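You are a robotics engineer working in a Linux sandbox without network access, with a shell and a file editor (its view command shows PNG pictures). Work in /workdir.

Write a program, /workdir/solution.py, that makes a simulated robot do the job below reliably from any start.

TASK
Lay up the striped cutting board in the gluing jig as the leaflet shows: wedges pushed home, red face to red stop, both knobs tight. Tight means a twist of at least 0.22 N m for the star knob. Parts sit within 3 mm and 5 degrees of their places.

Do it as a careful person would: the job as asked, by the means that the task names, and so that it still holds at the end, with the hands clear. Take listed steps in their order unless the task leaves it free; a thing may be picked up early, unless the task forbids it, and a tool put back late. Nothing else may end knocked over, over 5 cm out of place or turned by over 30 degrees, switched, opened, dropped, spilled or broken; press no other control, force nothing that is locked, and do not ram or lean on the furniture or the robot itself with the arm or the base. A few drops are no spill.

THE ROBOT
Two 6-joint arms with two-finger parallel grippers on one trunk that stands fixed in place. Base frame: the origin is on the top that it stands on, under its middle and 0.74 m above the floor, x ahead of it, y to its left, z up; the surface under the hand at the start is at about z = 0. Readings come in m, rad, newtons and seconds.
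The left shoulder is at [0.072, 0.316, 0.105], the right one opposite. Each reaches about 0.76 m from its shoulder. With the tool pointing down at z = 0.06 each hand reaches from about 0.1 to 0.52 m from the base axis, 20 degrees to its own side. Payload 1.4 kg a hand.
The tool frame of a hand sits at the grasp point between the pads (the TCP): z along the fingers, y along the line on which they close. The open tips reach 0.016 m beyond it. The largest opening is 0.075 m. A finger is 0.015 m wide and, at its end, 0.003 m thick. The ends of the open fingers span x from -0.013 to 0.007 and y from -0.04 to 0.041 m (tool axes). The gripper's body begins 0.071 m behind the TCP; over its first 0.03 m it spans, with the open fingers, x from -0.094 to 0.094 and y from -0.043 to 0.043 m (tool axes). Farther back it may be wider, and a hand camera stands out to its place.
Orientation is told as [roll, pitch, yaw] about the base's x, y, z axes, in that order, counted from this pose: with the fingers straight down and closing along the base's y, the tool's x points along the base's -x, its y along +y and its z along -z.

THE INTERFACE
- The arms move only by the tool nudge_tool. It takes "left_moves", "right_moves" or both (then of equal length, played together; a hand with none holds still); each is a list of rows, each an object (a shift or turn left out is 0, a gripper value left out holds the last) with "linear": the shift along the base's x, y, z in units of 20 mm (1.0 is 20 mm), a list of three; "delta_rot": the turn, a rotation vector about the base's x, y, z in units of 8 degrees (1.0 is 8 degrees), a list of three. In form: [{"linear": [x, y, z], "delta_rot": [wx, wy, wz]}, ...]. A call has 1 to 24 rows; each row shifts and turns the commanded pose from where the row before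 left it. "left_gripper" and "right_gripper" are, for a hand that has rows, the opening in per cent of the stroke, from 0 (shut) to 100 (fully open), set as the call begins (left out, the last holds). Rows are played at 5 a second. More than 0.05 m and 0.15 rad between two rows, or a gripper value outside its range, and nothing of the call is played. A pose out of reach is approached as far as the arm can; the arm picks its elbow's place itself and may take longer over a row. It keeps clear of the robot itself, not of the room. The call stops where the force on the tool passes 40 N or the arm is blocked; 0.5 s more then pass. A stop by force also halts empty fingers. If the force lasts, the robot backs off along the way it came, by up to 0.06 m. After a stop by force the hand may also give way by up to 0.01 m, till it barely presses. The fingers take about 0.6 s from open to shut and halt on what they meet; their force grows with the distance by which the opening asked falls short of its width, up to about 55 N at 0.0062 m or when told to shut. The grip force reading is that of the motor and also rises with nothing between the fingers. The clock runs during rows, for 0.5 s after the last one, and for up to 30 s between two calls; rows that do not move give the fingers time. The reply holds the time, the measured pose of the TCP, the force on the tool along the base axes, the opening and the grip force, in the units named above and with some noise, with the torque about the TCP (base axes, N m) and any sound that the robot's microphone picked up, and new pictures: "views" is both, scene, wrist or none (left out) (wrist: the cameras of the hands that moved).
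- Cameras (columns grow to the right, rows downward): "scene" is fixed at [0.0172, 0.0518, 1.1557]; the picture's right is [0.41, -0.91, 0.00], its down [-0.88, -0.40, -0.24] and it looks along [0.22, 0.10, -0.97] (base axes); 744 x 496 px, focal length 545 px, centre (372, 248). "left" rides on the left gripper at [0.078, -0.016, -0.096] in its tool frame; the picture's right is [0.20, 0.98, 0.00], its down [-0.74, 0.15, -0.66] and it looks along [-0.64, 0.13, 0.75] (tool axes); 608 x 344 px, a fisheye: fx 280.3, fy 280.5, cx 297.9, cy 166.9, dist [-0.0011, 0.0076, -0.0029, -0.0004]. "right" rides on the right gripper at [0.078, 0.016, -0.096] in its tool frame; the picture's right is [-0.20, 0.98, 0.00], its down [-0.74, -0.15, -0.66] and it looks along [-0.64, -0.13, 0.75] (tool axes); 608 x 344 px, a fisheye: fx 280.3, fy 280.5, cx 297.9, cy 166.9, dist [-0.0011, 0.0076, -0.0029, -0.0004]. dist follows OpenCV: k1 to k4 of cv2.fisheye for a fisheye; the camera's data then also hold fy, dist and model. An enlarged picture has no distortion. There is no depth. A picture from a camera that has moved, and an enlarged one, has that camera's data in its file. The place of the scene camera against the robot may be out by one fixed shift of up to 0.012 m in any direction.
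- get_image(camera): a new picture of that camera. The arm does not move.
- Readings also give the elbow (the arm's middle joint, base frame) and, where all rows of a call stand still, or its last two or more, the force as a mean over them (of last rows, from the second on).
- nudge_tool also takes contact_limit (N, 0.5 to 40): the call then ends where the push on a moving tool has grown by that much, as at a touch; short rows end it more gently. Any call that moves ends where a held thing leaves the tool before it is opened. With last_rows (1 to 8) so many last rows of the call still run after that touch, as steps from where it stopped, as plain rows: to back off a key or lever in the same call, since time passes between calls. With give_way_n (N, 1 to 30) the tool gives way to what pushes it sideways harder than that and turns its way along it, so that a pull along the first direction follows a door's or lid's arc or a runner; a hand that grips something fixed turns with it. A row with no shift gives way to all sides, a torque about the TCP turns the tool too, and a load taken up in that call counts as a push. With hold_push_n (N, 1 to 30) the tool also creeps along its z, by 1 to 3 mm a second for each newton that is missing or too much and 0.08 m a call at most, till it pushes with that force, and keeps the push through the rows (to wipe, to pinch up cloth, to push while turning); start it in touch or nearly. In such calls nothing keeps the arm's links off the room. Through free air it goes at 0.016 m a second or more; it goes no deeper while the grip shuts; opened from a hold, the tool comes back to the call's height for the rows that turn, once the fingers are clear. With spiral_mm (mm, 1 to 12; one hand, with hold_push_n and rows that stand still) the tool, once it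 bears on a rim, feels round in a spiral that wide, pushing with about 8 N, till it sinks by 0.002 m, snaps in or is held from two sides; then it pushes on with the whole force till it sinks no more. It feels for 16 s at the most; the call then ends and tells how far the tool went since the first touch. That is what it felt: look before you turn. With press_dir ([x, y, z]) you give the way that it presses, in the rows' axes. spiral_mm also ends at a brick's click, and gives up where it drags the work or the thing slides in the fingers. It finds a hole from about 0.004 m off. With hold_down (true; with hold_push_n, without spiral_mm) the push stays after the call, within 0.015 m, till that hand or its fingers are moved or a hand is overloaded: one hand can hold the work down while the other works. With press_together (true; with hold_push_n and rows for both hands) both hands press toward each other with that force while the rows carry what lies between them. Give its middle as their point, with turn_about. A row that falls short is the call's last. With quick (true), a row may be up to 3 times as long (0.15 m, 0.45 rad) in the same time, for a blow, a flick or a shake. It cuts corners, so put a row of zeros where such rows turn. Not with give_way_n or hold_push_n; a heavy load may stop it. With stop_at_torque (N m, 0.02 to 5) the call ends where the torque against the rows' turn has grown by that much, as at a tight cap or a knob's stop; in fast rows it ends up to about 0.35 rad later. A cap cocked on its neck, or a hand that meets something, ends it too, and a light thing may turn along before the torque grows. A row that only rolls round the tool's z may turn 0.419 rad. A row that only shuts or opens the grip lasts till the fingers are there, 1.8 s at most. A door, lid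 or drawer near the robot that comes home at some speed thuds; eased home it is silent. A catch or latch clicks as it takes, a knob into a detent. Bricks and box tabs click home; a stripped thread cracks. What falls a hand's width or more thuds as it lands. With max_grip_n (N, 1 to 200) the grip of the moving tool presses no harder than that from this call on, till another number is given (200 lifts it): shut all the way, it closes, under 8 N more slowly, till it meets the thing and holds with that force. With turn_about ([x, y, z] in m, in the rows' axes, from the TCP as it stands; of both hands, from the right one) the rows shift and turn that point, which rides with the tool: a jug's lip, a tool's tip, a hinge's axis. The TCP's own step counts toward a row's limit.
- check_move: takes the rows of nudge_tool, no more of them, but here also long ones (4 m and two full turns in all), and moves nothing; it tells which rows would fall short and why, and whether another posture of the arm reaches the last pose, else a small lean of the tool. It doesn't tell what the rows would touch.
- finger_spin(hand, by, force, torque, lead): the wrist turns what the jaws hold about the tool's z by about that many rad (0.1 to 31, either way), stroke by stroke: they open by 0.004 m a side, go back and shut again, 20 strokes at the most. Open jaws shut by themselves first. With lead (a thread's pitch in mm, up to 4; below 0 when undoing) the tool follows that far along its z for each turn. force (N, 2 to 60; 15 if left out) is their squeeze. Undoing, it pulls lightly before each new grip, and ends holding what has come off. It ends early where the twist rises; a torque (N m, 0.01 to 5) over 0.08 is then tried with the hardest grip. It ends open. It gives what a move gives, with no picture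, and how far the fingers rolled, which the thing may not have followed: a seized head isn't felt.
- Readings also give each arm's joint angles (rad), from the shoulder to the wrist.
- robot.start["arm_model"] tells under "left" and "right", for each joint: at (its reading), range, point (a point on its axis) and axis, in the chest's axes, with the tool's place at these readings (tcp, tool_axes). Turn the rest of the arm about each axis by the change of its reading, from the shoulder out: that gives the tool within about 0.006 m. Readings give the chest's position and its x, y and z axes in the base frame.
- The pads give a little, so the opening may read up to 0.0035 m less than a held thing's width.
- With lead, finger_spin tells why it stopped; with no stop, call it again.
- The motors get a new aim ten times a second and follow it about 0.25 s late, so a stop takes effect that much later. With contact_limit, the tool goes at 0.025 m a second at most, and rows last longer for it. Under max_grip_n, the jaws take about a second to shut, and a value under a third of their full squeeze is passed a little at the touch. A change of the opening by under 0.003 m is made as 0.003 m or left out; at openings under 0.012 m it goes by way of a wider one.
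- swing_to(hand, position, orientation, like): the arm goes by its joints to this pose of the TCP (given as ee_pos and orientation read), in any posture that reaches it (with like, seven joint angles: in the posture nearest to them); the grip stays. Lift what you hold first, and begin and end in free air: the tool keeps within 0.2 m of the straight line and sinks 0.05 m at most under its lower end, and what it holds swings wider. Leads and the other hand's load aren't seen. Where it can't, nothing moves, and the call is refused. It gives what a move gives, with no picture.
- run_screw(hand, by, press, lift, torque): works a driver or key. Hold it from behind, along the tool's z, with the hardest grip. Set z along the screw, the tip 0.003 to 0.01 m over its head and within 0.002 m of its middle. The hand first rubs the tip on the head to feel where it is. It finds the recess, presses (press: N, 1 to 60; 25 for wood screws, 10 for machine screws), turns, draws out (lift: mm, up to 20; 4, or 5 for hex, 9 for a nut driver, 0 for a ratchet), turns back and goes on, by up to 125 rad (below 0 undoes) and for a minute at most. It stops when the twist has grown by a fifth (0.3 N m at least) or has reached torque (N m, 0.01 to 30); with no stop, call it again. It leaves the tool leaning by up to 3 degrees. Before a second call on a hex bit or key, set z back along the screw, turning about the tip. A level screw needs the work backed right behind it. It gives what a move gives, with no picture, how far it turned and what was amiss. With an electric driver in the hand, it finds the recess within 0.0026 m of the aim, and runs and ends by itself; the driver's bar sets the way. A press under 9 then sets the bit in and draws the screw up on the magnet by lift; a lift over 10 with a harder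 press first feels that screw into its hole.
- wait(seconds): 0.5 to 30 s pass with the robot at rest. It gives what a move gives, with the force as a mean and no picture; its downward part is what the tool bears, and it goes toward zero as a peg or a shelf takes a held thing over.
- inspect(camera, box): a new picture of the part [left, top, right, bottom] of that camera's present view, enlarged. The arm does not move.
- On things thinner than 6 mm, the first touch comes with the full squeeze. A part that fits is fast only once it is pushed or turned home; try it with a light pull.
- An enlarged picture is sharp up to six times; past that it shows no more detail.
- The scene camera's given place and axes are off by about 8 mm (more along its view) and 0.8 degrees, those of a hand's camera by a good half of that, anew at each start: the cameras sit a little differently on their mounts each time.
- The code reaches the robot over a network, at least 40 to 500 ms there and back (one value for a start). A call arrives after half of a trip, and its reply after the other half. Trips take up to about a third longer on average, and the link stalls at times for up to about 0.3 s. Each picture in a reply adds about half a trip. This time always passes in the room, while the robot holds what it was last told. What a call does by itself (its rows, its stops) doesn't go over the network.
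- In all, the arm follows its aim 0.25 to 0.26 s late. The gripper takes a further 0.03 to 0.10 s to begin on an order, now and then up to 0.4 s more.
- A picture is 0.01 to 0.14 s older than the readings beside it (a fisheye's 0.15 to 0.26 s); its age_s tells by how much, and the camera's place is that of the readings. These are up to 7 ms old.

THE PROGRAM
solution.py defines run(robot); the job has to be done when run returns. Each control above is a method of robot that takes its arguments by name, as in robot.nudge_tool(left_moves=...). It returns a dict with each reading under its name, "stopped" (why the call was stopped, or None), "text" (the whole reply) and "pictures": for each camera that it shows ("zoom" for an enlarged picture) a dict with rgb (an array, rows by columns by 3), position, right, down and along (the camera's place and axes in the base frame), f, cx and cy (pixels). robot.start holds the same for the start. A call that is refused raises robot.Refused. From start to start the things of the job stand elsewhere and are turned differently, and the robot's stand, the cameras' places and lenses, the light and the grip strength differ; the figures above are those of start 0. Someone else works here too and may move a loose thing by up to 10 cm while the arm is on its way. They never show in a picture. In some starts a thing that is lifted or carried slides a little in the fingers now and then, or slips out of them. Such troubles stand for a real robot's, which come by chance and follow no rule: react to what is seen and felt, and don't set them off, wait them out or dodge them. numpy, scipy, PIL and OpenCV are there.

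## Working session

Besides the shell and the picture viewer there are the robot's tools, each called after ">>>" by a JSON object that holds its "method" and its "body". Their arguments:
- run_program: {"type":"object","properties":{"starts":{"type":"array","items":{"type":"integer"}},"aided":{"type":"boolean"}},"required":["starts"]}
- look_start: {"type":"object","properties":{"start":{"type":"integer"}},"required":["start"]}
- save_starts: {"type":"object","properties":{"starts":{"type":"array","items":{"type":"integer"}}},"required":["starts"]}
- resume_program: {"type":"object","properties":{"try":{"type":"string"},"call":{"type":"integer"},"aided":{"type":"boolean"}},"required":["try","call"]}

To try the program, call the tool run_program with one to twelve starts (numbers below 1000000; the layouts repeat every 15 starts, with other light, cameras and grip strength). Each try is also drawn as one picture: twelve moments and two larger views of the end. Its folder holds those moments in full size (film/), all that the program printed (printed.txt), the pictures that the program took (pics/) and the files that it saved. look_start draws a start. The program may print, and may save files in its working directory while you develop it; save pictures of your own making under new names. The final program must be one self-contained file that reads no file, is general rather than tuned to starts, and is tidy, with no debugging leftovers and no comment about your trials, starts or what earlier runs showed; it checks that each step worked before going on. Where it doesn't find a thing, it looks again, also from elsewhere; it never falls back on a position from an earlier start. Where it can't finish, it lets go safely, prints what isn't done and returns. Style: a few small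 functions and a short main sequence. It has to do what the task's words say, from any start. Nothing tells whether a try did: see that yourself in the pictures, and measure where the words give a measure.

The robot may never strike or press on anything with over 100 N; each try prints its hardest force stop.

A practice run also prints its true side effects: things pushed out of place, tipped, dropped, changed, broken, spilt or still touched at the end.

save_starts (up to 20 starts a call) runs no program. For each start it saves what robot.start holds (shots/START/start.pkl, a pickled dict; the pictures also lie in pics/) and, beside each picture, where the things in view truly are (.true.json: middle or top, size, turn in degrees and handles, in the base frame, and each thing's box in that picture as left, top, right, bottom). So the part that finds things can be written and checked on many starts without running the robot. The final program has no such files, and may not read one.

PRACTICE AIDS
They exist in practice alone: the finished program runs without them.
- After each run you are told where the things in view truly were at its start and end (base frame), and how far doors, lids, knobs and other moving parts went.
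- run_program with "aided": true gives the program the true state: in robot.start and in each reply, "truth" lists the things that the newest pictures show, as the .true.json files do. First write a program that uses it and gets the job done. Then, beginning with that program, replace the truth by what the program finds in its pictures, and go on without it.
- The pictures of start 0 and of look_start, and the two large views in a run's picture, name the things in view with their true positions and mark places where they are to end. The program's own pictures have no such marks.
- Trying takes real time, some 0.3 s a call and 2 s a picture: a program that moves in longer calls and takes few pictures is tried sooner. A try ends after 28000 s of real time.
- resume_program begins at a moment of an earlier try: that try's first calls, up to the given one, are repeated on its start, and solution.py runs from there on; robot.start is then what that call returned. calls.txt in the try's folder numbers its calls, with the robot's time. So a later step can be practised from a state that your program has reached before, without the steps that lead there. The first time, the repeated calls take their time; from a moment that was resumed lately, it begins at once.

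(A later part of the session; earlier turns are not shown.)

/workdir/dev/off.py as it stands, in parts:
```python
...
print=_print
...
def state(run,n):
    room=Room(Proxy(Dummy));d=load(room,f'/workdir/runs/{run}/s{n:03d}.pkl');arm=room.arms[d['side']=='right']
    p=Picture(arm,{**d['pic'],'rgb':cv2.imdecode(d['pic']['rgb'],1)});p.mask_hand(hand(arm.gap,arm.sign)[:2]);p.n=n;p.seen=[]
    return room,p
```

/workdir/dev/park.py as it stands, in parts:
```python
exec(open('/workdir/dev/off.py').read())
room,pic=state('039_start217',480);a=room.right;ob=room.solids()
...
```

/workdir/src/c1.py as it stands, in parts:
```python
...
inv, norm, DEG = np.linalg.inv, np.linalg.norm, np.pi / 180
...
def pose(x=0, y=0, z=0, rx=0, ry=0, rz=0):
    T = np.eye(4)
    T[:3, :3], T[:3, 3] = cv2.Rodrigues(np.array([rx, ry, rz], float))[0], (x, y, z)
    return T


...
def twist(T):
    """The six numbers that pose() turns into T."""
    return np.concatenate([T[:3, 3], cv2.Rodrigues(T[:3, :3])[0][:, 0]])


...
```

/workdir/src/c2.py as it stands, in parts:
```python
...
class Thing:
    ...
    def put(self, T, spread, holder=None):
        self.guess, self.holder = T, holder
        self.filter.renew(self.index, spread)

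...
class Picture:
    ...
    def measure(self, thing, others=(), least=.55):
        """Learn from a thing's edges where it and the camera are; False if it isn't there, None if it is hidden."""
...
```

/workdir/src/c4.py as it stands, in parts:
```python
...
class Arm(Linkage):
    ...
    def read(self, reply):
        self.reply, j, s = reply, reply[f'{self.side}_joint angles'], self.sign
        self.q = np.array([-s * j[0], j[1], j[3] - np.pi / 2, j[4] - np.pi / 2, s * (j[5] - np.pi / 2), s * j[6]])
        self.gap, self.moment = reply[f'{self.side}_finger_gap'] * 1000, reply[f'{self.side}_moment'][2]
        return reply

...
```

View /workdir/dev/m1.png

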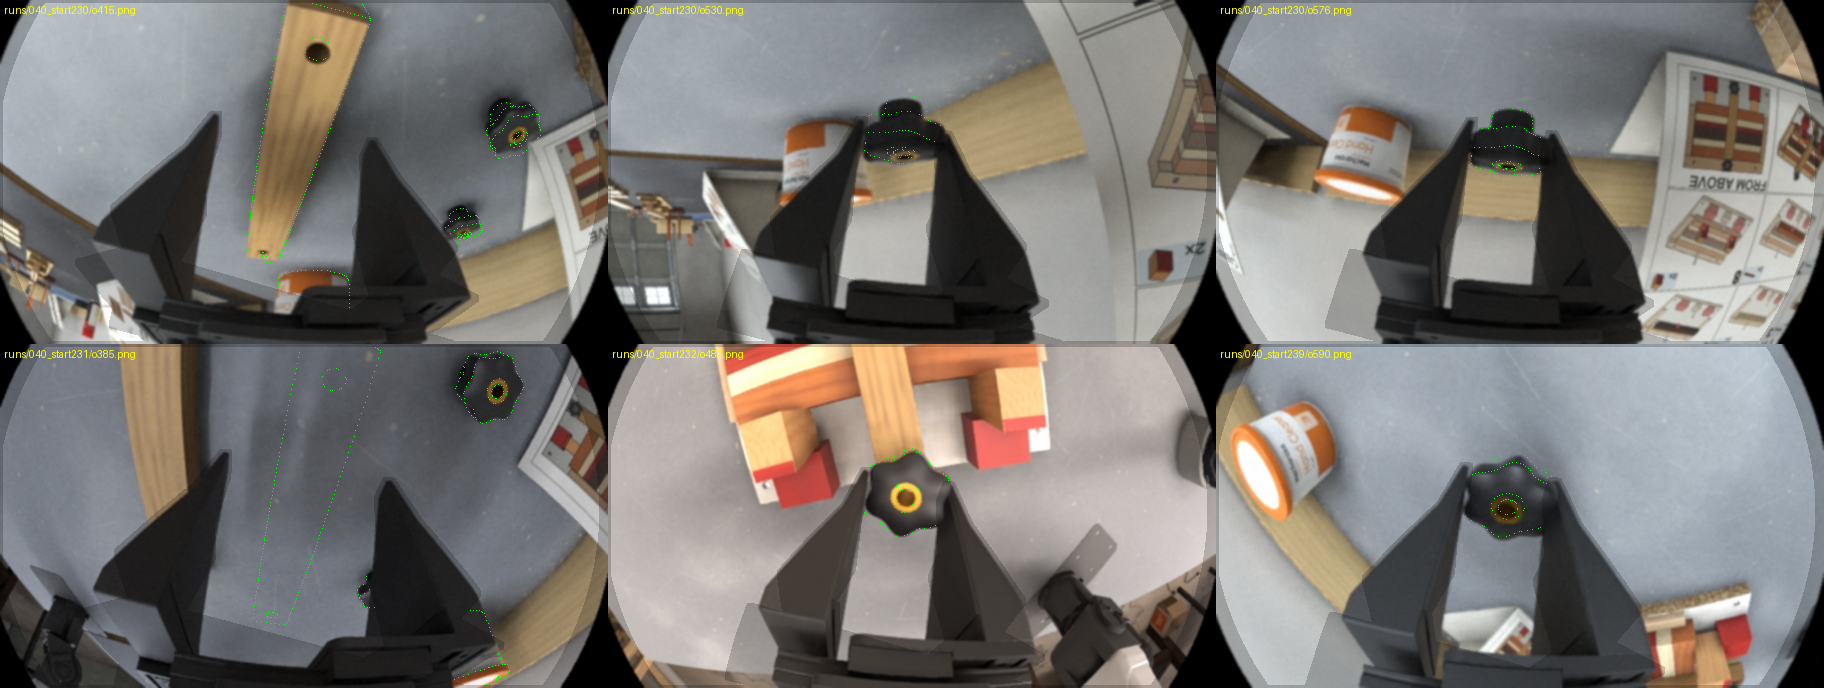

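```bash
cd /workdir && cat dev/off.py; grep -n "def measure" -A62 src/c2.py; grep -a -n -E "^===|check_hold cpu|measure#.* (jig|knob)|^> (hover|pick|put_down)|Mishap|^feed" runs/040_start232/log.txt | awk -F: '$1>1488' | grep -v -E "measure#(5[01]|70|71)[0-9] knob" | head -90 | cut -c1-140
```

```text
# offline access to a saved look: room,pic=state('016_start0',246)
import glob,os,pickle,json,sys
os.makedirs('/tmp/off',exist_ok=True);os.chdir('/tmp/off')
exec(''.join(open(f).read() for f in sorted(glob.glob(os.environ.get('SRC','/workdir/src')+'/c[1-9].py')))+open('/workdir/dev/h.py').read())
print=_print
class Dummy:
    start=pickle.load(open('/workdir/shots/0/start.pkl','rb'));Refused=Exception
def state(run,n):
    room=Room(Proxy(Dummy));d=load(room,f'/workdir/runs/{run}/s{n:03d}.pkl');arm=room.arms[d['side']=='right']
    p=Picture(arm,{**d['pic'],'rgb':cv2.imdecode(d['pic']['rgb'],1)});p.mask_hand(hand(arm.gap,arm.sign)[:2]);p.n=n;p.seen=[]
    return room,p
376:    def measure(self, thing, others=(), least=.55):
377-        """Learn from a thing's edges where it and the camera are; False if it isn't there, None if it is hidden."""
378-        self.arm.loosen(self.q)
379-        filter_, index, expected = thing.filter, self.unknowns(thing), self.view(thing)
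380-        H = filter_.slope(lambda: twist(inv(expected) @ self.view(thing)), index)[1]
381-        blockers = [(other.shape, self.view(other), -.5 if thing.kind == 'jig' else .7) for other in others if other is not thing]
382-        view, rows, self.share = self.fit(thing.shape, expected, H @ filter_.P @ H.T, blockers)
383-        if self.share is None or self.share < least:
384-            return None if self.share is None else False
385-        filter_.update(lambda: rows[:, :6] @ twist(inv(view) @ self.view(thing)) - rows[:, 6], index)
386-        return True
387-
388-
389-def unblocked(shape, frames, others):
390-    """Which of these frames at a shape's middle keep its core out of the other (shape, pose)."""
391-    core = np.array([frames[:, :3, 3] + x * frames[:, :3, 0] for x in ((-105, -55, 0, 55, 105) if shape.long else (0,))])
392-    free = np.ones(core.shape[:2], bool)
393-    for other, T in others:
394-        points = apply(inv(T), core)
395-        near = free & ((points > other.low - 4) & (points < other.high + 4)).all(2)
396-        free[near] = other.distances(points[near]).min(1) > 4
397-    return free.all(0)
398-
399-
400-def search(picture, shape, trials, others):
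401-    """Two poses, with their scores, in which an upright shape best explains the colours; each grows out of one of
402-    the trials, which are frames at the shape's middle."""
403-    def best(frames, samples, number):
404-        scores = unblocked(shape, frames, others) * picture.paint_scores(shape, frames @ pose(*-shape.middle), samples)
405-        order = np.argsort(-scores)[:number]
406-        return frames[order], scores[order]
407-
408-    found, scale = [], np.array([1, 1, 0, 0, 0, 2 / norm((shape.high - shape.low)[:2])])
409-    trials = best(best(trials, 12, 2000)[0], 60, 400)[0]
410-    while len(trials) and len(found) < 2:
411-        frames = trials[:1]
412-        for spread in np.geomspace(9, 1.3, 4):
413-            moves = poses(RANDOM.normal(size=(120, 6)) * spread * scale)
414-            frames, scores = best(frames[RANDOM.integers(len(frames), size=120)] @ moves, 150, 6)
415-        T = frames[0] @ pose(*np.mean([twist(inv(frames[0]) @ F) for F in frames], axis=0)) @ pose(*-shape.middle)
416-        found.append((scores[0], T))
417-        trials = trials[1:][shape.distances(apply(inv(T), trials[1:, :3, 3])).min(1) > 12]
418-    return found
419-
420-
421-def climb(pictures, shape, frames, others):
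422-    """Like search, for a part that may lie anyhow among the others: many trials climb toward poses whose colours and
423-    edges suit all the pictures, and the weakest drop out."""
424-    def score(frames, count, blur):
425-        trials = frames @ pose(*-shape.middle)
426-        scores = [picture.paint_scores(shape, trials, count) * (.15 + picture.edge_scores(shape, trials, 3 * count, blur)).clip(0)
427-                  for picture in pictures]
428-        return unblocked(shape, frames, others) * np.mean(scores, axis=0)
429-
430-    extent = shape.high - shape.low
431-    scale = np.r_[1, 1, 1, 2.5 / np.sqrt(extent @ extent - extent ** 2)]
432-    scores = np.concatenate([score(batch, 16, 5) for batch in np.array_split(frames, 10)])
433-    for spread, number in np.geomspace((6, 400), (.7, 24), 28):
434-        order = np.argsort(-scores)[:2500]
435-        places, turns = frames[order, :3, 3], frames[order, :3, :3].reshape(-1, 9)
436-        near = np.tril(cdist(places, places) < shape.size / 2)
437-        crowding = near.sum(1) ** .1 * (near & (cdist(turns, turns) < .9)).sum(1) ** .3
438-        frames = frames[order[np.argsort(-scores[order] / crowding)[:int(number)]]]
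1490:=== checkpoint c10 call 545
1491:=== fit knob
1492:> pick  knob
1499:    measure#549 knob True share 1.00 moved [-1.09 -0.78 -0.68  0.03  0.09 -1.8 ]
1505:    measure#552 knob True share 0.81 moved [-1.66  0.06 -0.16  0.01 -0.02 -0.38]
1519:    measure#558 knob False share 0.60 moved [-0. -0.  0.  0.  0.  0.]
1520:    measure#558 knob False share 0.59 moved [-0. -0.  0.  0.  0.  0.]
1521:    measure#558 knob False share 0.61 moved [-0. -0.  0.  0.  0.  0.]
1522:    measure#558 knob False share 0.60 moved [-0. -0.  0.  0.  0.  0.]
1523:    measure#558 knob True share 0.60 moved [ 0.52 -0.02 -0.91  0.3  -0.53 -0.06]
1524:< check_hold cpu 0.4 [ 2.44  0.15 25.57 -0.3  10.53  0.04]
1526:> hover left  
1534:    measure#563 knob False share 0.61 moved [0. 0. 0. 0. 0. 0.]
1535:    measure#563 knob False share 0.67 moved [0. 0. 0. 0. 0. 0.]
1536:    measure#563 knob False share 0.63 moved [0. 0. 0. 0. 0. 0.]
1537:    measure#563 knob False share 0.67 moved [0. 0. 0. 0. 0. 0.]
1538:    measure#563 knob True share 0.63 moved [-0.83 -0.46  1.93  0.3  -1.09 -0.11]
1539:< check_hold cpu 0.4 [ 3.72  0.74 23.58 -0.61 11.62  0.12]
1540:    measure#563 jig True share 0.87 moved [ 0.55 -1.13 -0.36  0.    0.04 -0.16]
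1555:feed 9.324388923934421 [-2.13 -0.7 ]
1567:feed 8.680212927396582 [ 1.58 -0.47]
1578:feed 8.142140519085387 [-2.92 -1.01]
1591:feed 8.449414198965897 [ 0.82 -3.6 ]
1606:feed 8.480812316391663 [0.67 0.91]
1615:feed 7.8977624062894165 [-2.49 -2.35]
1628:feed 8.174702897259138 [ 2.54 -1.37]
1641:feed 8.340942075207266 [-2.96  0.1 ]
1649:feed 8.294677876141293 [-0.5  -3.64]
1660:feed 8.46028019577895 [2.71 0.75]
1667:feed 8.334340694863101 [-4.32 -2.23]
1685:feed 7.851234023137877 [ 2.99 -3.09]
1694:feed 9.278516946464194 [0.29 3.86]
1701:feed 8.199937726646795 [-2.79 -4.38]
1717:feed 8.61937405842042 [ 2.31 -0.47]
1724:feed 8.097065019806507 [-4.12  0.46]
1725:Mishap: the knob does not go over its stud.
1733:> put_down left
1741:    measure#691 knob False share 0.62 moved [ 0. -0.  0.  0.  0.  0.]
1742:    measure#691 knob False share 0.63 moved [ 0. -0.  0.  0.  0.  0.]
1743:    measure#691 knob False share 0.61 moved [ 0. -0.  0.  0.  0.  0.]
1744:    measure#691 knob False share 0.63 moved [ 0. -0.  0.  0.  0.  0.]
1745:    measure#691 knob True share 0.62 moved [-0.09  0.37  1.23  0.23 -1.32 -0.09]
1746:< check_hold cpu 0.3 [ 4.32  0.46 22.26 -0.85 12.94  0.19]
1747:    measure#691 jig True share 0.73 moved [ 0.46 -0.29  0.12 -0.03 -0.08 -0.03]
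1764:    measure#700 jig True share 0.96 moved [-0.8   0.24 -0.07 -0.07  0.05  0.14]
1781:    measure#706 jig True share 0.87 moved [ 0.74  0.26  1.17  0.13 -0.01 -0.13]
1782:    measure#712 jig True share 0.90 moved [ 3.17 -0.18 -1.03 -0.13  0.05 -0.29]
1883:> pick  knob
1892:    measure#719 jig True share 1.00 moved [ 1.1   0.43  0.68  0.09 -0.15 -0.05]
1898:    measure#722 jig True share 0.76 moved [-0.2  -1.28 -0.55 -0.06  0.09 -0.1 ]
1899:    measure#722 knob True share 0.77 moved [-0.04  0.14 -0.68  0.05  0.    0.07]
1913:    measure#728 knob True share 0.93 moved [ 0.52  0.72 -0.18 -0.    0.19 -0.2 ]
1914:< check_hold cpu 0.1 [ 0.39 -0.72 22.98 -0.01  9.81  0.2 ]
1916:> hover left  
1924:    measure#733 knob True share 0.84 moved [ 0.33  0.07 -0.43  0.06 -0.18 -0.11]
1925:< check_hold cpu 0.2 [ 0.14 -0.77 23.41 -0.08  9.99  0.3 ]
1926:    measure#733 jig True share 0.88 moved [ 0.51 -0.65 -0.12 -0.02  0.01  0.02]
1943:feed 6.986033268588216 [0.18 0.1 ]
1960:feed 5.741338618021544 [2.93 2.44]
1968:feed 6.118854183496595 [-1.24  0.65]
1980:feed -5.246566675111822 [2.59 0.82]
1993:    measure#778 jig True share 0.80 moved [ 0.46 -0.05  0.14  0.02 -0.05 -0.13]
1994:    measure#778 knob True share 0.91 moved [-0.83  0.69  2.89 -0.12 -0.15 -1.08]
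1996:=== checkpoint c11 call 778
1997:=== fit clamp
2674:    measure#1118 jig True share 0.98 moved [ 0.04 -1.08 -0.33 -0.1   0.04 -0.07]
2675:    measure#1118 knob True share 0.88 moved [ 1.63  0.55 -5.29  0.02  0.2  -7.9 ]
2680:    measure#1121 jig True share 0.93 moved [-2.51  2.35  0.14  0.18  0.16  0.21]
2681:    measure#1121 knob True share 0.77 moved [ 1.07  0.19 -4.74 -0.02  0.24  0.69]
```

```bash
cd /workdir && cat > dev/kh2.py <<'E'
exec(open('/workdir/dev/off.py').read())
for run,n in (('040_start232',483),('040_start232',487),('040_start232',558),('040_start232',563),('040_start230',530),('040_start230',576),('040_start239',590),('040_start232',528),('040_start232',733)):
    out=[]
    for yaw in (0,-10,10,-20,20,30):
      for roll in (.01,.1):
        room,pic=state(run,n);arm=pic.arm;part=arm.held
        L=part.local
        part.put(L@pose(rz=yaw*DEG),(5,1,5,roll,.12,.1),arm)
        ok=pic.measure(part,room.things,.3)
        out.append((round(pic.share or 0,2),yaw,roll,twist(inv(L)@part.local)*(1,1,1,57.3,57.3,57.3)))
    out.sort(key=lambda o:-o[0])
    print(run,n,'gap',round(arm.gap,1))
    for o in out[:3]+[o for o in out if o[1]==0]: print('   ',o[0],o[1],o[2],o[3].round(1))
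E
OMP_NUM_THREADS=1 python3 dev/kh2.py 2>&1 | grep -v measure; grep -n "def fit" -A50 src/c2.py | head -80; grep -n "knob" src/c1.py src/c3.py
```

```text
040_start232 483 gap 38.0
    0.91 0 0.1 [-1.   3.2  0.3  8.8  1.  -0.8]
    0.91 -10 0.1 [-1.2  3.1  0.3  8.6  1.3 -1.3]
    0.91 10 0.1 [-1.   3.3  0.2  9.   0.9 -0.5]
    0.91 0 0.1 [-1.   3.2  0.3  8.8  1.  -0.8]
    0.66 0 0.01 [ 1.   0.6 -0.4  0.1 -6.1 -1.2]
040_start232 487 gap 38.0
    0.64 0 0.1 [ 1.2  2.5 -2.5  5.3 -0.6 -2.2]
    0.63 0 0.01 [ 2.5  0.4 -2.4  0.4 -3.9 -4. ]
    0.63 -10 0.1 [ 1.3  2.3 -2.3  4.9 -1.  -2.4]
    0.64 0 0.1 [ 1.2  2.5 -2.5  5.3 -0.6 -2.2]
    0.63 0 0.01 [ 2.5  0.4 -2.4  0.4 -3.9 -4. ]
040_start232 558 gap 38.0
    0.98 -10 0.1 [-0.4  3.2 -0.3  8.5  1.1 -1.3]
    0.98 10 0.1 [-0.1  3.3 -0.5  8.6  0.6 -0.9]
    0.98 -20 0.1 [-0.4  3.2 -0.3  8.4  1.1 -1.6]
    0.96 0 0.1 [-0.1  3.2 -0.5  8.4  0.8 -1.1]
    0.58 0 0.01 [  5.    0.8  -3.    0.  -14.6  -2.6]
040_start232 563 gap 38.0
    0.73 0 0.1 [ 0.1  0.9  1.   3.4 -1.9 -3.8]
    0.71 -10 0.1 [-0.1  1.7  1.1  5.2 -1.3 -4.9]
    0.69 0 0.01 [-0.1 -0.4  1.8  0.3 -2.8 -3.5]
    0.73 0 0.1 [ 0.1  0.9  1.   3.4 -1.9 -3.8]
    0.69 0 0.01 [-0.1 -0.4  1.8  0.3 -2.8 -3.5]
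040_start230 530 gap 38.6
    0.62 -20 0.1 [ -0.7  -2.9   1.7 -12.1   6.1 -10.1]
    0.49 -10 0.1 [-3.  -0.6  1.6 -4.5 13.7 -2.7]
    0.49 30 0.1 [-1.3 -2.   1.7 -7.5  7.2 28.5]
    0.42 0 0.1 [ 3.6 -0.6 -1.4  2.2 18.5 -2.4]
    0.35 0 0.01 [ 1.9 -0.9 -0.4  0.2 18.3  0.3]
040_start230 576 gap 37.0
    0.71 20 0.1 [-0.8  0.  -0.1  0.3  1.7  7.4]
    0.68 20 0.01 [ 1.2  0.  -0.8  0.   0.7  7.3]
    0.66 -10 0.1 [-1.3  0.3  0.6 -0.4  1.4 -6.7]
    0.5 0 0.1 [-4.2 -0.2  1.3 -2.  15.6 -5.4]
    0.44 0 0.01 [-5.4 -0.   1.8  0.1 16.  -0.8]
040_start239 590 gap 37.9
    1.0 0 0.1 [ 1.2  3.5  1.3  9.2  0.6 -0.6]
    1.0 -10 0.1 [ 1.1  3.4  1.3  9.2  0.8 -0.7]
    0.7 0 0.01 [ 2.6 -0.2  1.2  0.4 -3.3 -4.6]
    1.0 0 0.1 [ 1.2  3.5  1.3  9.2  0.6 -0.6]
    0.7 0 0.01 [ 2.6 -0.2  1.2  0.4 -3.3 -4.6]
040_start232 528 gap 37.0
    0.93 0 0.01 [ 0.9  0.7 -1.3 -0.   0.4  1.7]
    0.93 0 0.1 [ 1.   0.6 -1.3 -0.   0.3  1.7]
    0.93 -10 0.01 [ 1.   0.6 -1.3 -0.   0.3  1.6]
    0.93 0 0.01 [ 0.9  0.7 -1.3 -0.   0.4  1.7]
    0.93 0 0.1 [ 1.   0.6 -1.3 -0.   0.3  1.7]
040_start232 733 gap 37.0
    0.88 10 0.1 [ 1.4  0.2 -1.5  0.1 -1.1  0.2]
    0.87 0 0.1 [ 0.8  0.1 -0.9 -0.2 -0.6 -0.7]
    0.87 -10 0.01 [ 0.5  0.  -0.6 -0.1 -0.4 -1.1]
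    0.87 0 0.1 [ 0.8  0.1 -0.9 -0.2 -0.6 -0.7]
    0.86 0 0.01 [ 1.6  0.5 -2.8 -0.2  1.5 -0.6]
346:    def fit(self, shape, expected, spread, blockers):
347-        """Fit the outline: the view found, equations for a further move, and the share of the rim that shows."""
348-        view, rows, lengthwise = expected, None, spread[0, 0] ** .5 * shape.long
349-        narrow = np.diag([3 / max(lengthwise, 3), 1, 1, 1, 1, 1])
350-        for turn, reach in enumerate((None, 3, 2, 3, 2, 2)):
351-            if turn == 3 and lengthwise > 3:
352-                view = view @ pose(self.slide(shape, view, lengthwise, blockers))
353-            places, along, weight, rim = self.outline(shape, view, blockers)
354-            if rim.sum() < 8:
355-                return view, rows, None
356-            if reach is None:
357-                view = view @ pose(*self.coarse_fit(shape, places, along, view, narrow @ spread @ narrow))
358-                continue
359-            change, slope = self.profiles(places, along, view, reach)
360-            left, middle, right = change[:, :-2], change[:, 1:-1], change[:, 2:]
361-            offsets = np.arange(-reach + .5, reach, .5)
362-            peaks = middle * (middle >= left) * (middle > right)
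363-            pick = np.arange(len(places)), (peaks * np.exp(-(offsets / reach) ** 2)).argmax(1)
364-            shift = offsets[pick[1]] + (left - right)[pick] / np.minimum((left - 2 * middle + right)[pick], -1e-6) / 4
365-            weight, step = weight * (peaks[pick] > .03) / .5, np.zeros(6)
366-            prior = inv(spread + 1e-10 * np.eye(6))
367-            for _ in range(4):
368-                robust = weight / np.sqrt(1 + ((shift - slope @ step) / (reach * .3)) ** 2) ** 1.5
369-                rows = np.c_[slope, shift] * robust[:, None]
370-                step = np.linalg.solve(rows[:, :6].T @ rows[:, :6] + prior,
371-                                       rows[:, :6].T @ rows[:, 6] - prior @ twist(inv(expected) @ view))
372-            view = view @ pose(*step)
373-            rows[:, 6] -= rows[:, :6] @ step
374-        return view, np.linalg.qr(rows, mode='r')[:6], ((abs(shift - slope @ step) < 1) & (weight > 0))[rim].mean()
375-
376-    def measure(self, thing, others=(), least=.55):
377-        """Learn from a thing's edges where it and the camera are; False if it isn't there, None if it is hidden."""
378-        self.arm.loosen(self.q)
379-        filter_, index, expected = thing.filter, self.unknowns(thing), self.view(thing)
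380-        H = filter_.slope(lambda: twist(inv(expected) @ self.view(thing)), index)[1]
381-        blockers = [(other.shape, self.view(other), -.5 if thing.kind == 'jig' else .7) for other in others if other is not thing]
382-        view, rows, self.share = self.fit(thing.shape, expected, H @ filter_.P @ H.T, blockers)
383-        if self.share is None or self.share < least:
384-            return None if self.share is None else False
385-        filter_.update(lambda: rows[:, :6] @ twist(inv(view) @ self.view(thing)) - rows[:, 6], index)
386-        return True
387-
388-
389-def unblocked(shape, frames, others):
390-    """Which of these frames at a shape's middle keep its core out of the other (shape, pose)."""
391-    core = np.array([frames[:, :3, 3] + x * frames[:, :3, 0] for x in ((-105, -55, 0, 55, 105) if shape.long else (0,))])
392-    free = np.ones(core.shape[:2], bool)
393-    for other, T in others:
394-        points = apply(inv(T), core)
395-        near = free & ((points > other.low - 4) & (points < other.high + 4)).all(2)
396-        free[near] = other.distances(points[near]).min(1) > 4
src/c1.py:177:SHAPES['knob'] = Shape(('black', drum(0, 0, 10.1, (-.2, 13.7))), *[('black', apply(pose(rz=k * np.pi / 3), LOBE)) for k in range(6)],
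src/c3.py:5:WANTED = {'jig': 1, 'walnut': 1, 'caul': 1, 'leaflet': 1, 'padauk': 1, 'maple': 2, 'cherry': 2, 'tub': 1, 'wedge': 2, 'knob': 2}
src/c3.py:6:SYMMETRY = {'jig': 1, 'leaflet': 1, 'wedge': 1, 'knob': 6, 'tub': 16}
src/c3.py:101:            error = 50 if thing.shape.long else 3 + size / 70, 3 + size / 100, .3 if thing.kind == 'knob' else .03 + 8 / size
```

```bash
cd /workdir && sed -n 1220,1256p runs/040_start232/log.txt | cut -c1-170; grep -n "def coarse_fit" -A22 src/c2.py; sed -n 1,200p dev/h.py | grep -n "plan\|def " | head -40
```

```text
=== fit knob
> pick  knob
> approach  knob
  #470 1088.5 nudge {'left_moves': 5, 'left_gripper': 100.0} [0.351, 0.2551, 0.1577] F [4.0, -2.0, 2.4] gap 0.0746 
  #471 1089.5 swing {'hand': 'left'} [0.3508, 0.2545, 0.1576] F [0.0, -0.5, -0.1] gap 0.0746 
  #472 1094.9 nudge {'left_moves': 22} [0.2366, -0.1678, 0.118] F [-3.9, 7.2, -1.6] gap 0.0746 
  #473 1096.0 nudge {'left_moves': 1, 'views': 'wrist'} [0.2366, -0.168, 0.118] F [-3.8, 5.8, -3.3] gap 0.0746 
    measure#473 tub True share 0.74 moved [-3.87 -2.92 -1.94  0.08  0.17 -0.4 ]
    measure#473 knob True share 1.00 moved [-0.54  0.12 -0.55  0.04  0.   -0.67]
  #474 1099.0 nudge {'left_moves': 5, 'left_gripper': 73.6} [0.238, -0.1705, 0.1193] F [-5.1, 7.6, -3.5] gap 0.0554 
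  #475 1101.8 nudge {'left_moves': 10} [0.2337, -0.1669, 0.0563] F [1.9, -1.0, 1.7] gap 0.0554 
    miss [ 2.32  1.06 -1.14] [ 0.21 -0.14  0.29] dq [ 0.23  0.08  0.02 -0.    0.24  0.03]
  #476 1102.9 nudge {'left_moves': 1, 'views': 'wrist'} [0.2336, -0.167, 0.0562] F [1.8, -1.9, 2.7] gap 0.0554 
    measure#476 tub False share 0.47 moved [ 0.47  0.32  0.37 -0.02 -0.02  0.07]
    measure#476 knob True share 0.96 moved [-0.67 -0.31 -0.85 -0.04  0.11 -0.85]
< approach cpu 2.4 ('cost 7.7', 'left', array([  3.42,   1.79,  23.22, -10.89,  19.94,  -1.92]), np.float64(55.2))
  #477 1105.9 nudge {'left_moves': 5, 'left_gripper': 73.6} [0.2332, -0.167, 0.0558] F [1.6, 0.1, 2.3] gap 0.0554 
  #478 1107.4 nudge {'left_moves': 3} [0.2328, -0.1664, 0.0486] F [-1.4, 2.5, 0.2] gap 0.0554 
    miss [ 0.79  0.69 -1.91] [ 0.28 -0.16 -0.06] dq [ 0.04  0.21 -0.07  0.07  0.27 -0.16]
    settled 1 [-1.64  0.68  1.37 -0.21 -0.25  0.04]
  #479 1109.6 nudge {'left_moves': 7} [0.2325, -0.167, 0.0298] F [2.1, 1.8, 4.6] gap 0.0554 
    miss [1.12 0.61 2.82] [ 0.29 -0.16 -0.06] dq [ 0.08  0.04 -0.87  1.05  0.26 -0.2 ]
  #480 1111.1 nudge {'left_moves': 3} [0.2324, -0.1671, 0.0297] F [0.7, 1.5, 4.8] gap 0.0554 
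    settled 1 [-0.22 -0.19 -2.3  -0.31 -0.13  0.  ]
  #481 1113.2 nudge {'left_moves': 5, 'left_gripper': 0.0} [0.2326, -0.1677, 0.0282] F [1.6, 1.3, 4.8] gap 0.0383 
  #482 1116.4 nudge {'left_moves': 12} [0.2325, -0.1651, 0.1061] F [-5.4, 6.6, -2.4] gap 0.038 
    miss [ 0.52  1.69 -1.67] [ 0.26  0.25 -0.1 ] dq [ 0.19  0.11  0.18  0.17 -0.12 -0.3 ]
> check_hold left
  #483 1117.5 nudge {'left_moves': 1, 'views': 'wrist'} [0.2325, -0.1652, 0.1062] F [-4.7, 5.8, -3.0] gap 0.038 
    measure#483 knob False share 0.60 moved [ 0. -0.  0.  0.  0.  0.]
    measure#483 knob False share 0.65 moved [ 0. -0.  0.  0.  0.  0.]
    measure#483 knob False share 0.62 moved [ 0. -0.  0.  0.  0.  0.]
    measure#483 knob False share 0.65 moved [ 0. -0.  0.  0.  0.  0.]
    measure#483 knob True share 0.55 moved [-1.49 -0.52  2.44  0.43  0.1  -0.03]
< check_hold cpu 0.3 [ 5.53  0.68 21.65 -0.43 19.9  -0.04]
< pick cpu 2.7 
> hover left  
313:    def coarse_fit(self, shape, places, along, view, spread):
314-        """The move of the thing, within its spread, that lays the most of its outline on edges of its colours."""
315-        slope = self.profiles(places, along, view, 1)[1]
316-        reach = int(np.clip(3 * np.sqrt(((slope @ spread) * slope).sum(1)).max(), 4, 50))
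317-        own = np.max([self.likeness(name, 2) for name in set(shape.colours) & set(COLOURS)], axis=0)
318-        change = self.profiles(places, along, view, reach, self.clear * (.1 + .9 * own))[0]
319-        change, root = change / (change + .08), np.linalg.cholesky(spread + 1e-10 * np.eye(6))
320-        trials = RANDOM.normal(size=(1000, 6))
321-        for blur in np.geomspace(reach / 3, 1, 7):
322-            smooth = cv2.GaussianBlur(change, (0, 1), blur) - cv2.GaussianBlur(change, (0, 1), 3 * blur + 3)
323-            columns = (2 * (trials @ (slope @ root).T + reach) + .5).astype(int).clip(0, 4 * reach)
324-            scores = smooth[np.arange(len(places)), columns].mean(1) - .002 * (trials ** 2).sum(1)
325-            best = trials[np.argsort(-scores)[:40]]
326-            trials = RANDOM.multivariate_normal(best.mean(0), 1.5 * np.cov(best.T) + 1e-4 * np.eye(6), 1000)
327-            trials[:40] = best
328-        return root @ best[0]
329-
330-    def slide(self, shape, view, spread, blockers):
331-        """The shift of a long part along its length that puts its ends where its edges and its colour end."""
332-        spine = np.array(box(np.arange(-270, 270), (0,), shape.high[2:]))
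333-        pixels, lengths = self.project(apply(view, spine)), spine[:, 0]
334-        shown, chroma = self.shows(spine, view, blockers), self.at(self.tints, pixels)[:, :2]
335-        own = np.median(chroma[shown & (abs(lengths) < 90)], axis=0) if (shown & (abs(lengths) < 90)).any() else 0
7:def print(*a): _print(*a,file=_log,flush=True)
9:    def __init__(s,robot): s.r=robot;s.n=0;s.start=robot.start;s.Refused=robot.Refused;s.truth={};s.last=robot.start
10:    def __getattr__(s,name):
11:        def f(**k):
22:def draw(pic,scale=1):
30:def look(s):
37:def measure(s,thing,others=(),least=.55):
44:def traced(f,after=None):
45:    def g(*a,**k):
53:def misplacement(pic,part,place,spread):
56:def knob_height(room,k):
58:def truth_of(arm,part):
63:def move(s,*P,**k):
68:def settle(s,T,*a,**k):
72:def command(s,aims,step,**k):
75:def dump(room,name,more={}):
81:def load(room,path):
89:def report(room):
91:def run(robot):
```

```bash
cd /workdir && cat > dev/kh3.py <<'E'
exec(open('/workdir/dev/off.py').read())
import re
cases=[]
for d in sorted(glob.glob('/workdir/runs/0[34][90]_start*')):
    if not d.split('/')[-1][:3] in('039','040'): continue
    L=open(d+'/log.txt',errors='ignore').read().split('\n')
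    for i,l in enumerate(L):
        if l.startswith('> pick  knob'):
            plan=None
            for m in L[i+1:i+80]:
                if m.startswith('< approach'): plan=re.findall(r'array\(\[([^\]]*)',m)[0]
                if m.startswith('Mishap'): break
                if m.startswith('> check_hold'):
                    j=L.index(m,i);cases.append((d.split('/')[-1],int(re.findall(r'#(\d+)',L[j+1])[0]),[round(float(v)) for v in plan.split(',')][3:5]));break
def ch(pic,room,part,arm,loose):
    L=part.local
    for k,(least,(shift,turn)) in enumerate(itertools.product((.8,.68,.55),((2,.03),(7,.15)))):
        part.put(L,(shift,1 if loose else .7,shift,turn*.7 if loose else .01,turn,.007),arm)
        if pic.measure(part,room.things,least): return k,round(pic.share,2),(twist(inv(L)@part.local)*(1,1,1,57.3,57.3,57.3)).round(1)[:5]
    return None,round(pic.share or 0,2)
for run,n,plan in cases:
    out=[]
    for loose in (0,1):
        room,pic=state(run,n);arm=pic.arm;out.append(ch(pic,room,arm.held,arm,loose))
    print(run[4:],n,plan,'gap',round(arm.gap,1),*out[0],'|',*out[1])
E
OMP_NUM_THREADS=1 python3 dev/kh3.py 2>&1 | grep -v measure
```

```text
start210 483 [0, 0] gap 36.9 0 0.87 [ 1.6 -0.6  0.2  0.   0.8] | 0 0.85 [ 1.6 -0.6  0.2  0.   0.8]
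start210 510 [0, -20] gap 36.9 0 0.89 [-2.2  0.3  3.2 -0.3 -0.1] | 0 0.89 [-2.3  0.2  3.2 -0.3 -0.1]
start210 548 [0, 0] gap 36.9 0 0.99 [-0.  -0.6  1.2  0.2  0.5] | 0 0.99 [-0.  -0.5  1.2  0.3  0.5]
start210 574 [0, -32] gap 36.9 4 0.63 [-1.8  0.3 -1.  -0.   0.1] | 4 0.63 [-1.8  0.3 -0.9  0.1  0.1]
start211 513 [0, 0] gap 36.9 0 0.9 [ 0.9  0.6 -0.2 -0.2 -0.1] | 0 0.9 [ 0.9  0.6 -0.2 -0.1  0. ]
start211 571 [0, 0] gap 36.9 0 0.91 [ 0.6  0.5 -1.1 -0.3 -0.3] | 0 0.91 [ 0.5  0.4 -1.  -0.6 -0.2]
start211 688 [0, 0] gap 36.9 0 0.93 [ 0.6  0.7 -0.3 -0.1  0.7] | 0 0.92 [ 0.6  0.6 -0.3 -0.2  0.7]
start211 748 [0, 0] gap 36.9 0 0.95 [-0.   0.5 -0.5 -0.2  0.4] | 0 0.95 [ 0.   0.5 -0.6 -0.4  0.3]
start211 801 [0, 0] gap 36.9 0 0.89 [ 0.7  0.5 -0.6 -0.4  0.2] | 0 0.9 [ 0.7  0.3 -0.6 -0.9  0. ]
start211 838 [0, 0] gap 36.9 0 0.93 [ 0.1 -0.7  1.6  0.3  0.2] | 0 0.93 [ 0.2 -0.6  1.6  0.5  0.1]
start211 871 [0, -20] gap 36.9 0 0.87 [-2.   0.4  3.1 -0.2 -0.2] | 0 0.89 [-1.9  0.3  3.1 -0.3 -0.2]
start213 483 [0, 0] gap 36.7 0 0.86 [-0.5 -0.7 -0.6 -0.   0.4] | 0 0.86 [-0.6 -0.7 -0.5 -0.2  0.4]
start213 508 [0, -32] gap 37.0 1 0.82 [-4.9  0.6  1.6  0.3  0.2] | 2 0.77 [-4.2  0.8  1.4  0.9  0.1]
start213 544 [0, 0] gap 36.7 0 0.96 [-0.1 -0.6 -0.5  0.2  0.4] | 0 0.96 [-0.1 -0.6 -0.5  0.2  0.4]
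start213 568 [0, -20] gap 36.7 0 0.85 [-1.4  0.3  2.3 -0.2  0.3] | 0 0.84 [-1.4  0.3  2.3 -0.3  0.3]
start214 502 [0, 0] gap 36.8 0 0.93 [ 0.3  0.7 -0.4 -0.1  0.6] | 0 0.93 [ 0.3  0.7 -0.4 -0.1  0.6]
start214 532 [0, -10] gap 36.8 0 0.97 [-1.8  0.5  2.9 -0.1  0.7] | 0 0.97 [-1.7  0.6  2.8 -0.1  0.7]
start217 663 [0, 10] gap 36.7 0 1.0 [-0.8  0.6 -0.2 -0.3  0.3] | 0 1.0 [-0.8  0.5 -0.3 -0.5  0.3]
start217 724 [0, 0] gap 36.7 0 0.95 [ 0.6  0.5 -0.7 -0.4  0.3] | 0 0.95 [ 0.7  0.5 -0.8 -0.6  0.2]
start217 889 [-11, 10] gap 36.7 None 0.54 | 5 0.56 [-4.  -0.   1.7  0.5 -4.1]
start217 945 [0, 10] gap 36.7 0 0.91 [ 0.8  0.7 -0.3 -0.1 -0.2] | 0 0.91 [ 0.8  0.7 -0.3  0.  -0.2]
start218 439 [0, -32] gap 37.1 2 0.74 [-0.4 -0.6 -0.2  0.2  1.8] | 2 0.74 [-0.4 -0.6 -0.2  0.2  1.8]
start218 469 [0, 10] gap 37.1 0 0.91 [-0.1  0.6  2.  -0.2  0.5] | 0 0.89 [-0.2  0.6  2.1 -0.2  0.5]
start218 506 [0, 0] gap 37.1 0 0.91 [-0.3 -0.5  0.4 -0.5 -0.3] | 0 0.91 [-0.4 -0.9  0.4 -1.4 -0.1]
start218 535 [0, -20] gap 37.1 0 0.85 [-1.3  0.4  0.9  0.1 -0.9] | 0 0.86 [-1.4  0.4  0.9  0.1 -0.8]
start219 529 [0, 0] gap 36.9 0 0.95 [ 0.2  0.7 -0.5 -0.2  0.6] | 0 0.95 [ 0.3  0.6 -0.5 -0.3  0.6]
start219 585 [0, 0] gap 36.9 0 0.92 [-0.1  0.6 -0.3 -0.5  1.1] | 0 0.9 [-0.2  0.4 -0.2 -0.9  1.2]
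start219 618 [0, -32] gap 36.9 4 0.67 [-2.2  0.3 -0.7 -0.3  0.1] | 4 0.67 [-2.2  0.3 -0.7 -0.4  0.1]
start221 472 [0, 0] gap 37.0 0 0.93 [-0.6  0.5  0.2 -0.3 -0.1] | 0 0.93 [-0.6  0.4  0.2 -0.5 -0.2]
start221 508 [0, 10] gap 37.0 0 0.91 [-0.5 -0.9  1.   0.2 -0.1] | 0 0.91 [-0.5 -0.9  1.   0.3 -0.1]
start221 539 [0, -20] gap 37.0 0 0.86 [-0.8  0.3  1.8 -0.1  0.1] | 0 0.84 [-0.7  0.3  1.7 -0.1  0.1]
start223 537 [0, 0] gap 36.9 0 0.93 [ 1.9  0.4  0.9  0.1 -0.1] | 0 0.93 [ 1.9  0.5  0.9  0.1 -0.1]
start223 569 [0, -20] gap 36.9 0 0.97 [-2.1 -0.4  2.  -0.   0.9] | 0 0.97 [-2.  -0.4  2.  -0.1  0.9]
start223 595 [0, -20] gap 36.9 0 0.97 [-1.8  0.3  2.2 -0.1  0.7] | 0 0.97 [-1.9  0.3  2.3 -0.1  0.7]
start224 440 [0, 0] gap 37.1 0 0.89 [ 0.3  0.7 -0.6 -0.2  0.4] | 0 0.91 [ 0.4  0.7 -0.7 -0.2  0.3]
start224 494 [0, 0] gap 37.1 0 0.88 [-0.2  0.8 -0.2  0.   0.5] | 0 0.86 [-0.2  0.9 -0.3  0.2  0.6]
start224 523 [-11, 0] gap 38.4 5 0.59 [ 4.   0.2 -1.2  0.4 -3.7] | 1 0.94 [-0.1  3.7  1.6  9.7  1.3]
start224 578 [0, 0] gap 37.1 0 0.92 [-0.   0.7 -1.5 -0.1  0.4] | 0 0.92 [ 0.   0.7 -1.6 -0.1  0.3]
start224 646 [0, 0] gap 36.9 0 0.94 [ 0.7  0.8  0.   0.  -0.8] | 0 0.92 [ 0.7  0.8 -0.   0.1 -0.8]
start226 485 [0, 0] gap 36.8 0 0.93 [ 1.2  0.5  1.8 -0.1 -0.5] | 0 0.93 [ 1.2  0.5  1.8 -0.2 -0.4]
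start226 520 [0, 0] gap 36.8 0 0.89 [ 0.3 -0.6  1.8  0.2 -0.2] | 0 0.91 [ 0.3 -0.6  1.8  0.4 -0.3]
start226 546 [0, -20] gap 36.8 0 0.92 [-1.5  0.3  0.5 -0.   0.8] | 0 0.93 [-1.5  0.4  0.5  0.   0.9]
start227 495 [0, 0] gap 37.1 0 0.93 [ 0.8  0.6  1.2 -0.1 -0.1] | 0 0.93 [ 0.8  0.6  1.2 -0.1 -0.2]
start227 527 [0, -32] gap 37.1 2 0.68 [ 0.2  0.5  0.5 -0.2  0.6] | 4 0.66 [ 0.3  0.6  0.5 -0.3  0.6]
start230 493 [0, 0] gap 37.0 0 0.93 [ 0.5  0.5 -1.1 -0.4  0.8] | 0 0.93 [ 0.5  0.4 -1.  -0.6  0.8]
start230 530 [11, -32] gap 38.6 None 0.42 | None 0.42
start230 576 [0, -32] gap 37.0 None 0.46 | None 0.45
start230 621 [0, -20] gap 37.0 0 0.8 [-1.4  0.2  2.5 -0.2  0.1] | 0 0.82 [-1.3  0.2  2.5 -0.2  0.1]
start231 453 [0, 0] gap 36.8 0 0.91 [ 0.9  0.7 -0.5 -0.1  0.3] | 0 0.91 [ 1.   0.8 -0.5  0.   0.3]
start231 480 [0, -32] gap 36.8 4 0.61 [-2.4  0.3 -1.1 -0.2  0.5] | 4 0.62 [-2.3  0.3 -1.1 -0.4  0.5]
start232 483 [-11, 20] gap 38.0 4 0.6 [-1.6 -0.5  2.5  0.4  0.2] | 1 0.91 [-0.9  3.4  0.2  9.4  0.8]
start232 528 [0, 0] gap 37.0 0 0.93 [ 1.1  0.5 -1.4 -0.4  0.2] | 0 0.93 [ 1.   0.4 -1.4 -0.6  0.3]
start232 558 [-11, 10] gap 38.0 4 0.58 [ 0.6  0.  -1.1  0.3 -0.4] | 1 0.96 [-0.   3.4 -0.6  8.9  0.5]
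start232 728 [0, 10] gap 37.0 0 0.93 [ 0.5  0.7 -0.2 -0.   0.2] | 0 0.93 [ 0.5  0.8 -0.1  0.1  0.2]
start235 467 [0, 0] gap 36.8 0 0.95 [0.1 0.6 0.1 0.1 0.5] | 0 0.93 [0.1 0.7 0.  0.3 0.5]
start235 498 [0, 0] gap 36.8 0 0.91 [ 0.  -0.8 -0.9  0.2  0.8] | 0 0.91 [ 0.1 -0.8 -0.9  0.3  0.8]
start235 521 [0, -20] gap 36.8 0 0.98 [-2.4  0.5  2.5  0.4  0.6] | 0 0.98 [-2.5  0.6  2.5  0.7  0.6]
start237 500 [0, 0] gap 37.1 0 0.91 [ 0.2  0.7  0.1 -0.   0.1] | 0 0.91 [0.2 0.7 0.1 0.1 0. ]
start237 529 [0, 0] gap 37.1 0 0.93 [-0.2  0.6  0.6 -0.1  0.1] | 0 0.93 [-0.2  0.6  0.6 -0.1  0.1]
start239 552 [0, 0] gap 36.7 0 0.93 [ 0.2  0.5 -0.3 -0.2 -0.3] | 0 0.93 [ 0.3  0.5 -0.4 -0.2 -0.3]
start239 590 [-11, 0] gap 37.9 None 0.54 | 1 1.0 [1.2 3.5 1.3 9.4 0.6]
start239 639 [0, -10] gap 36.7 0 0.86 [-1.7  0.5  3.6 -0.2  0.8] | 0 0.86 [-1.7  0.5  3.6 -0.2  0.9]
```

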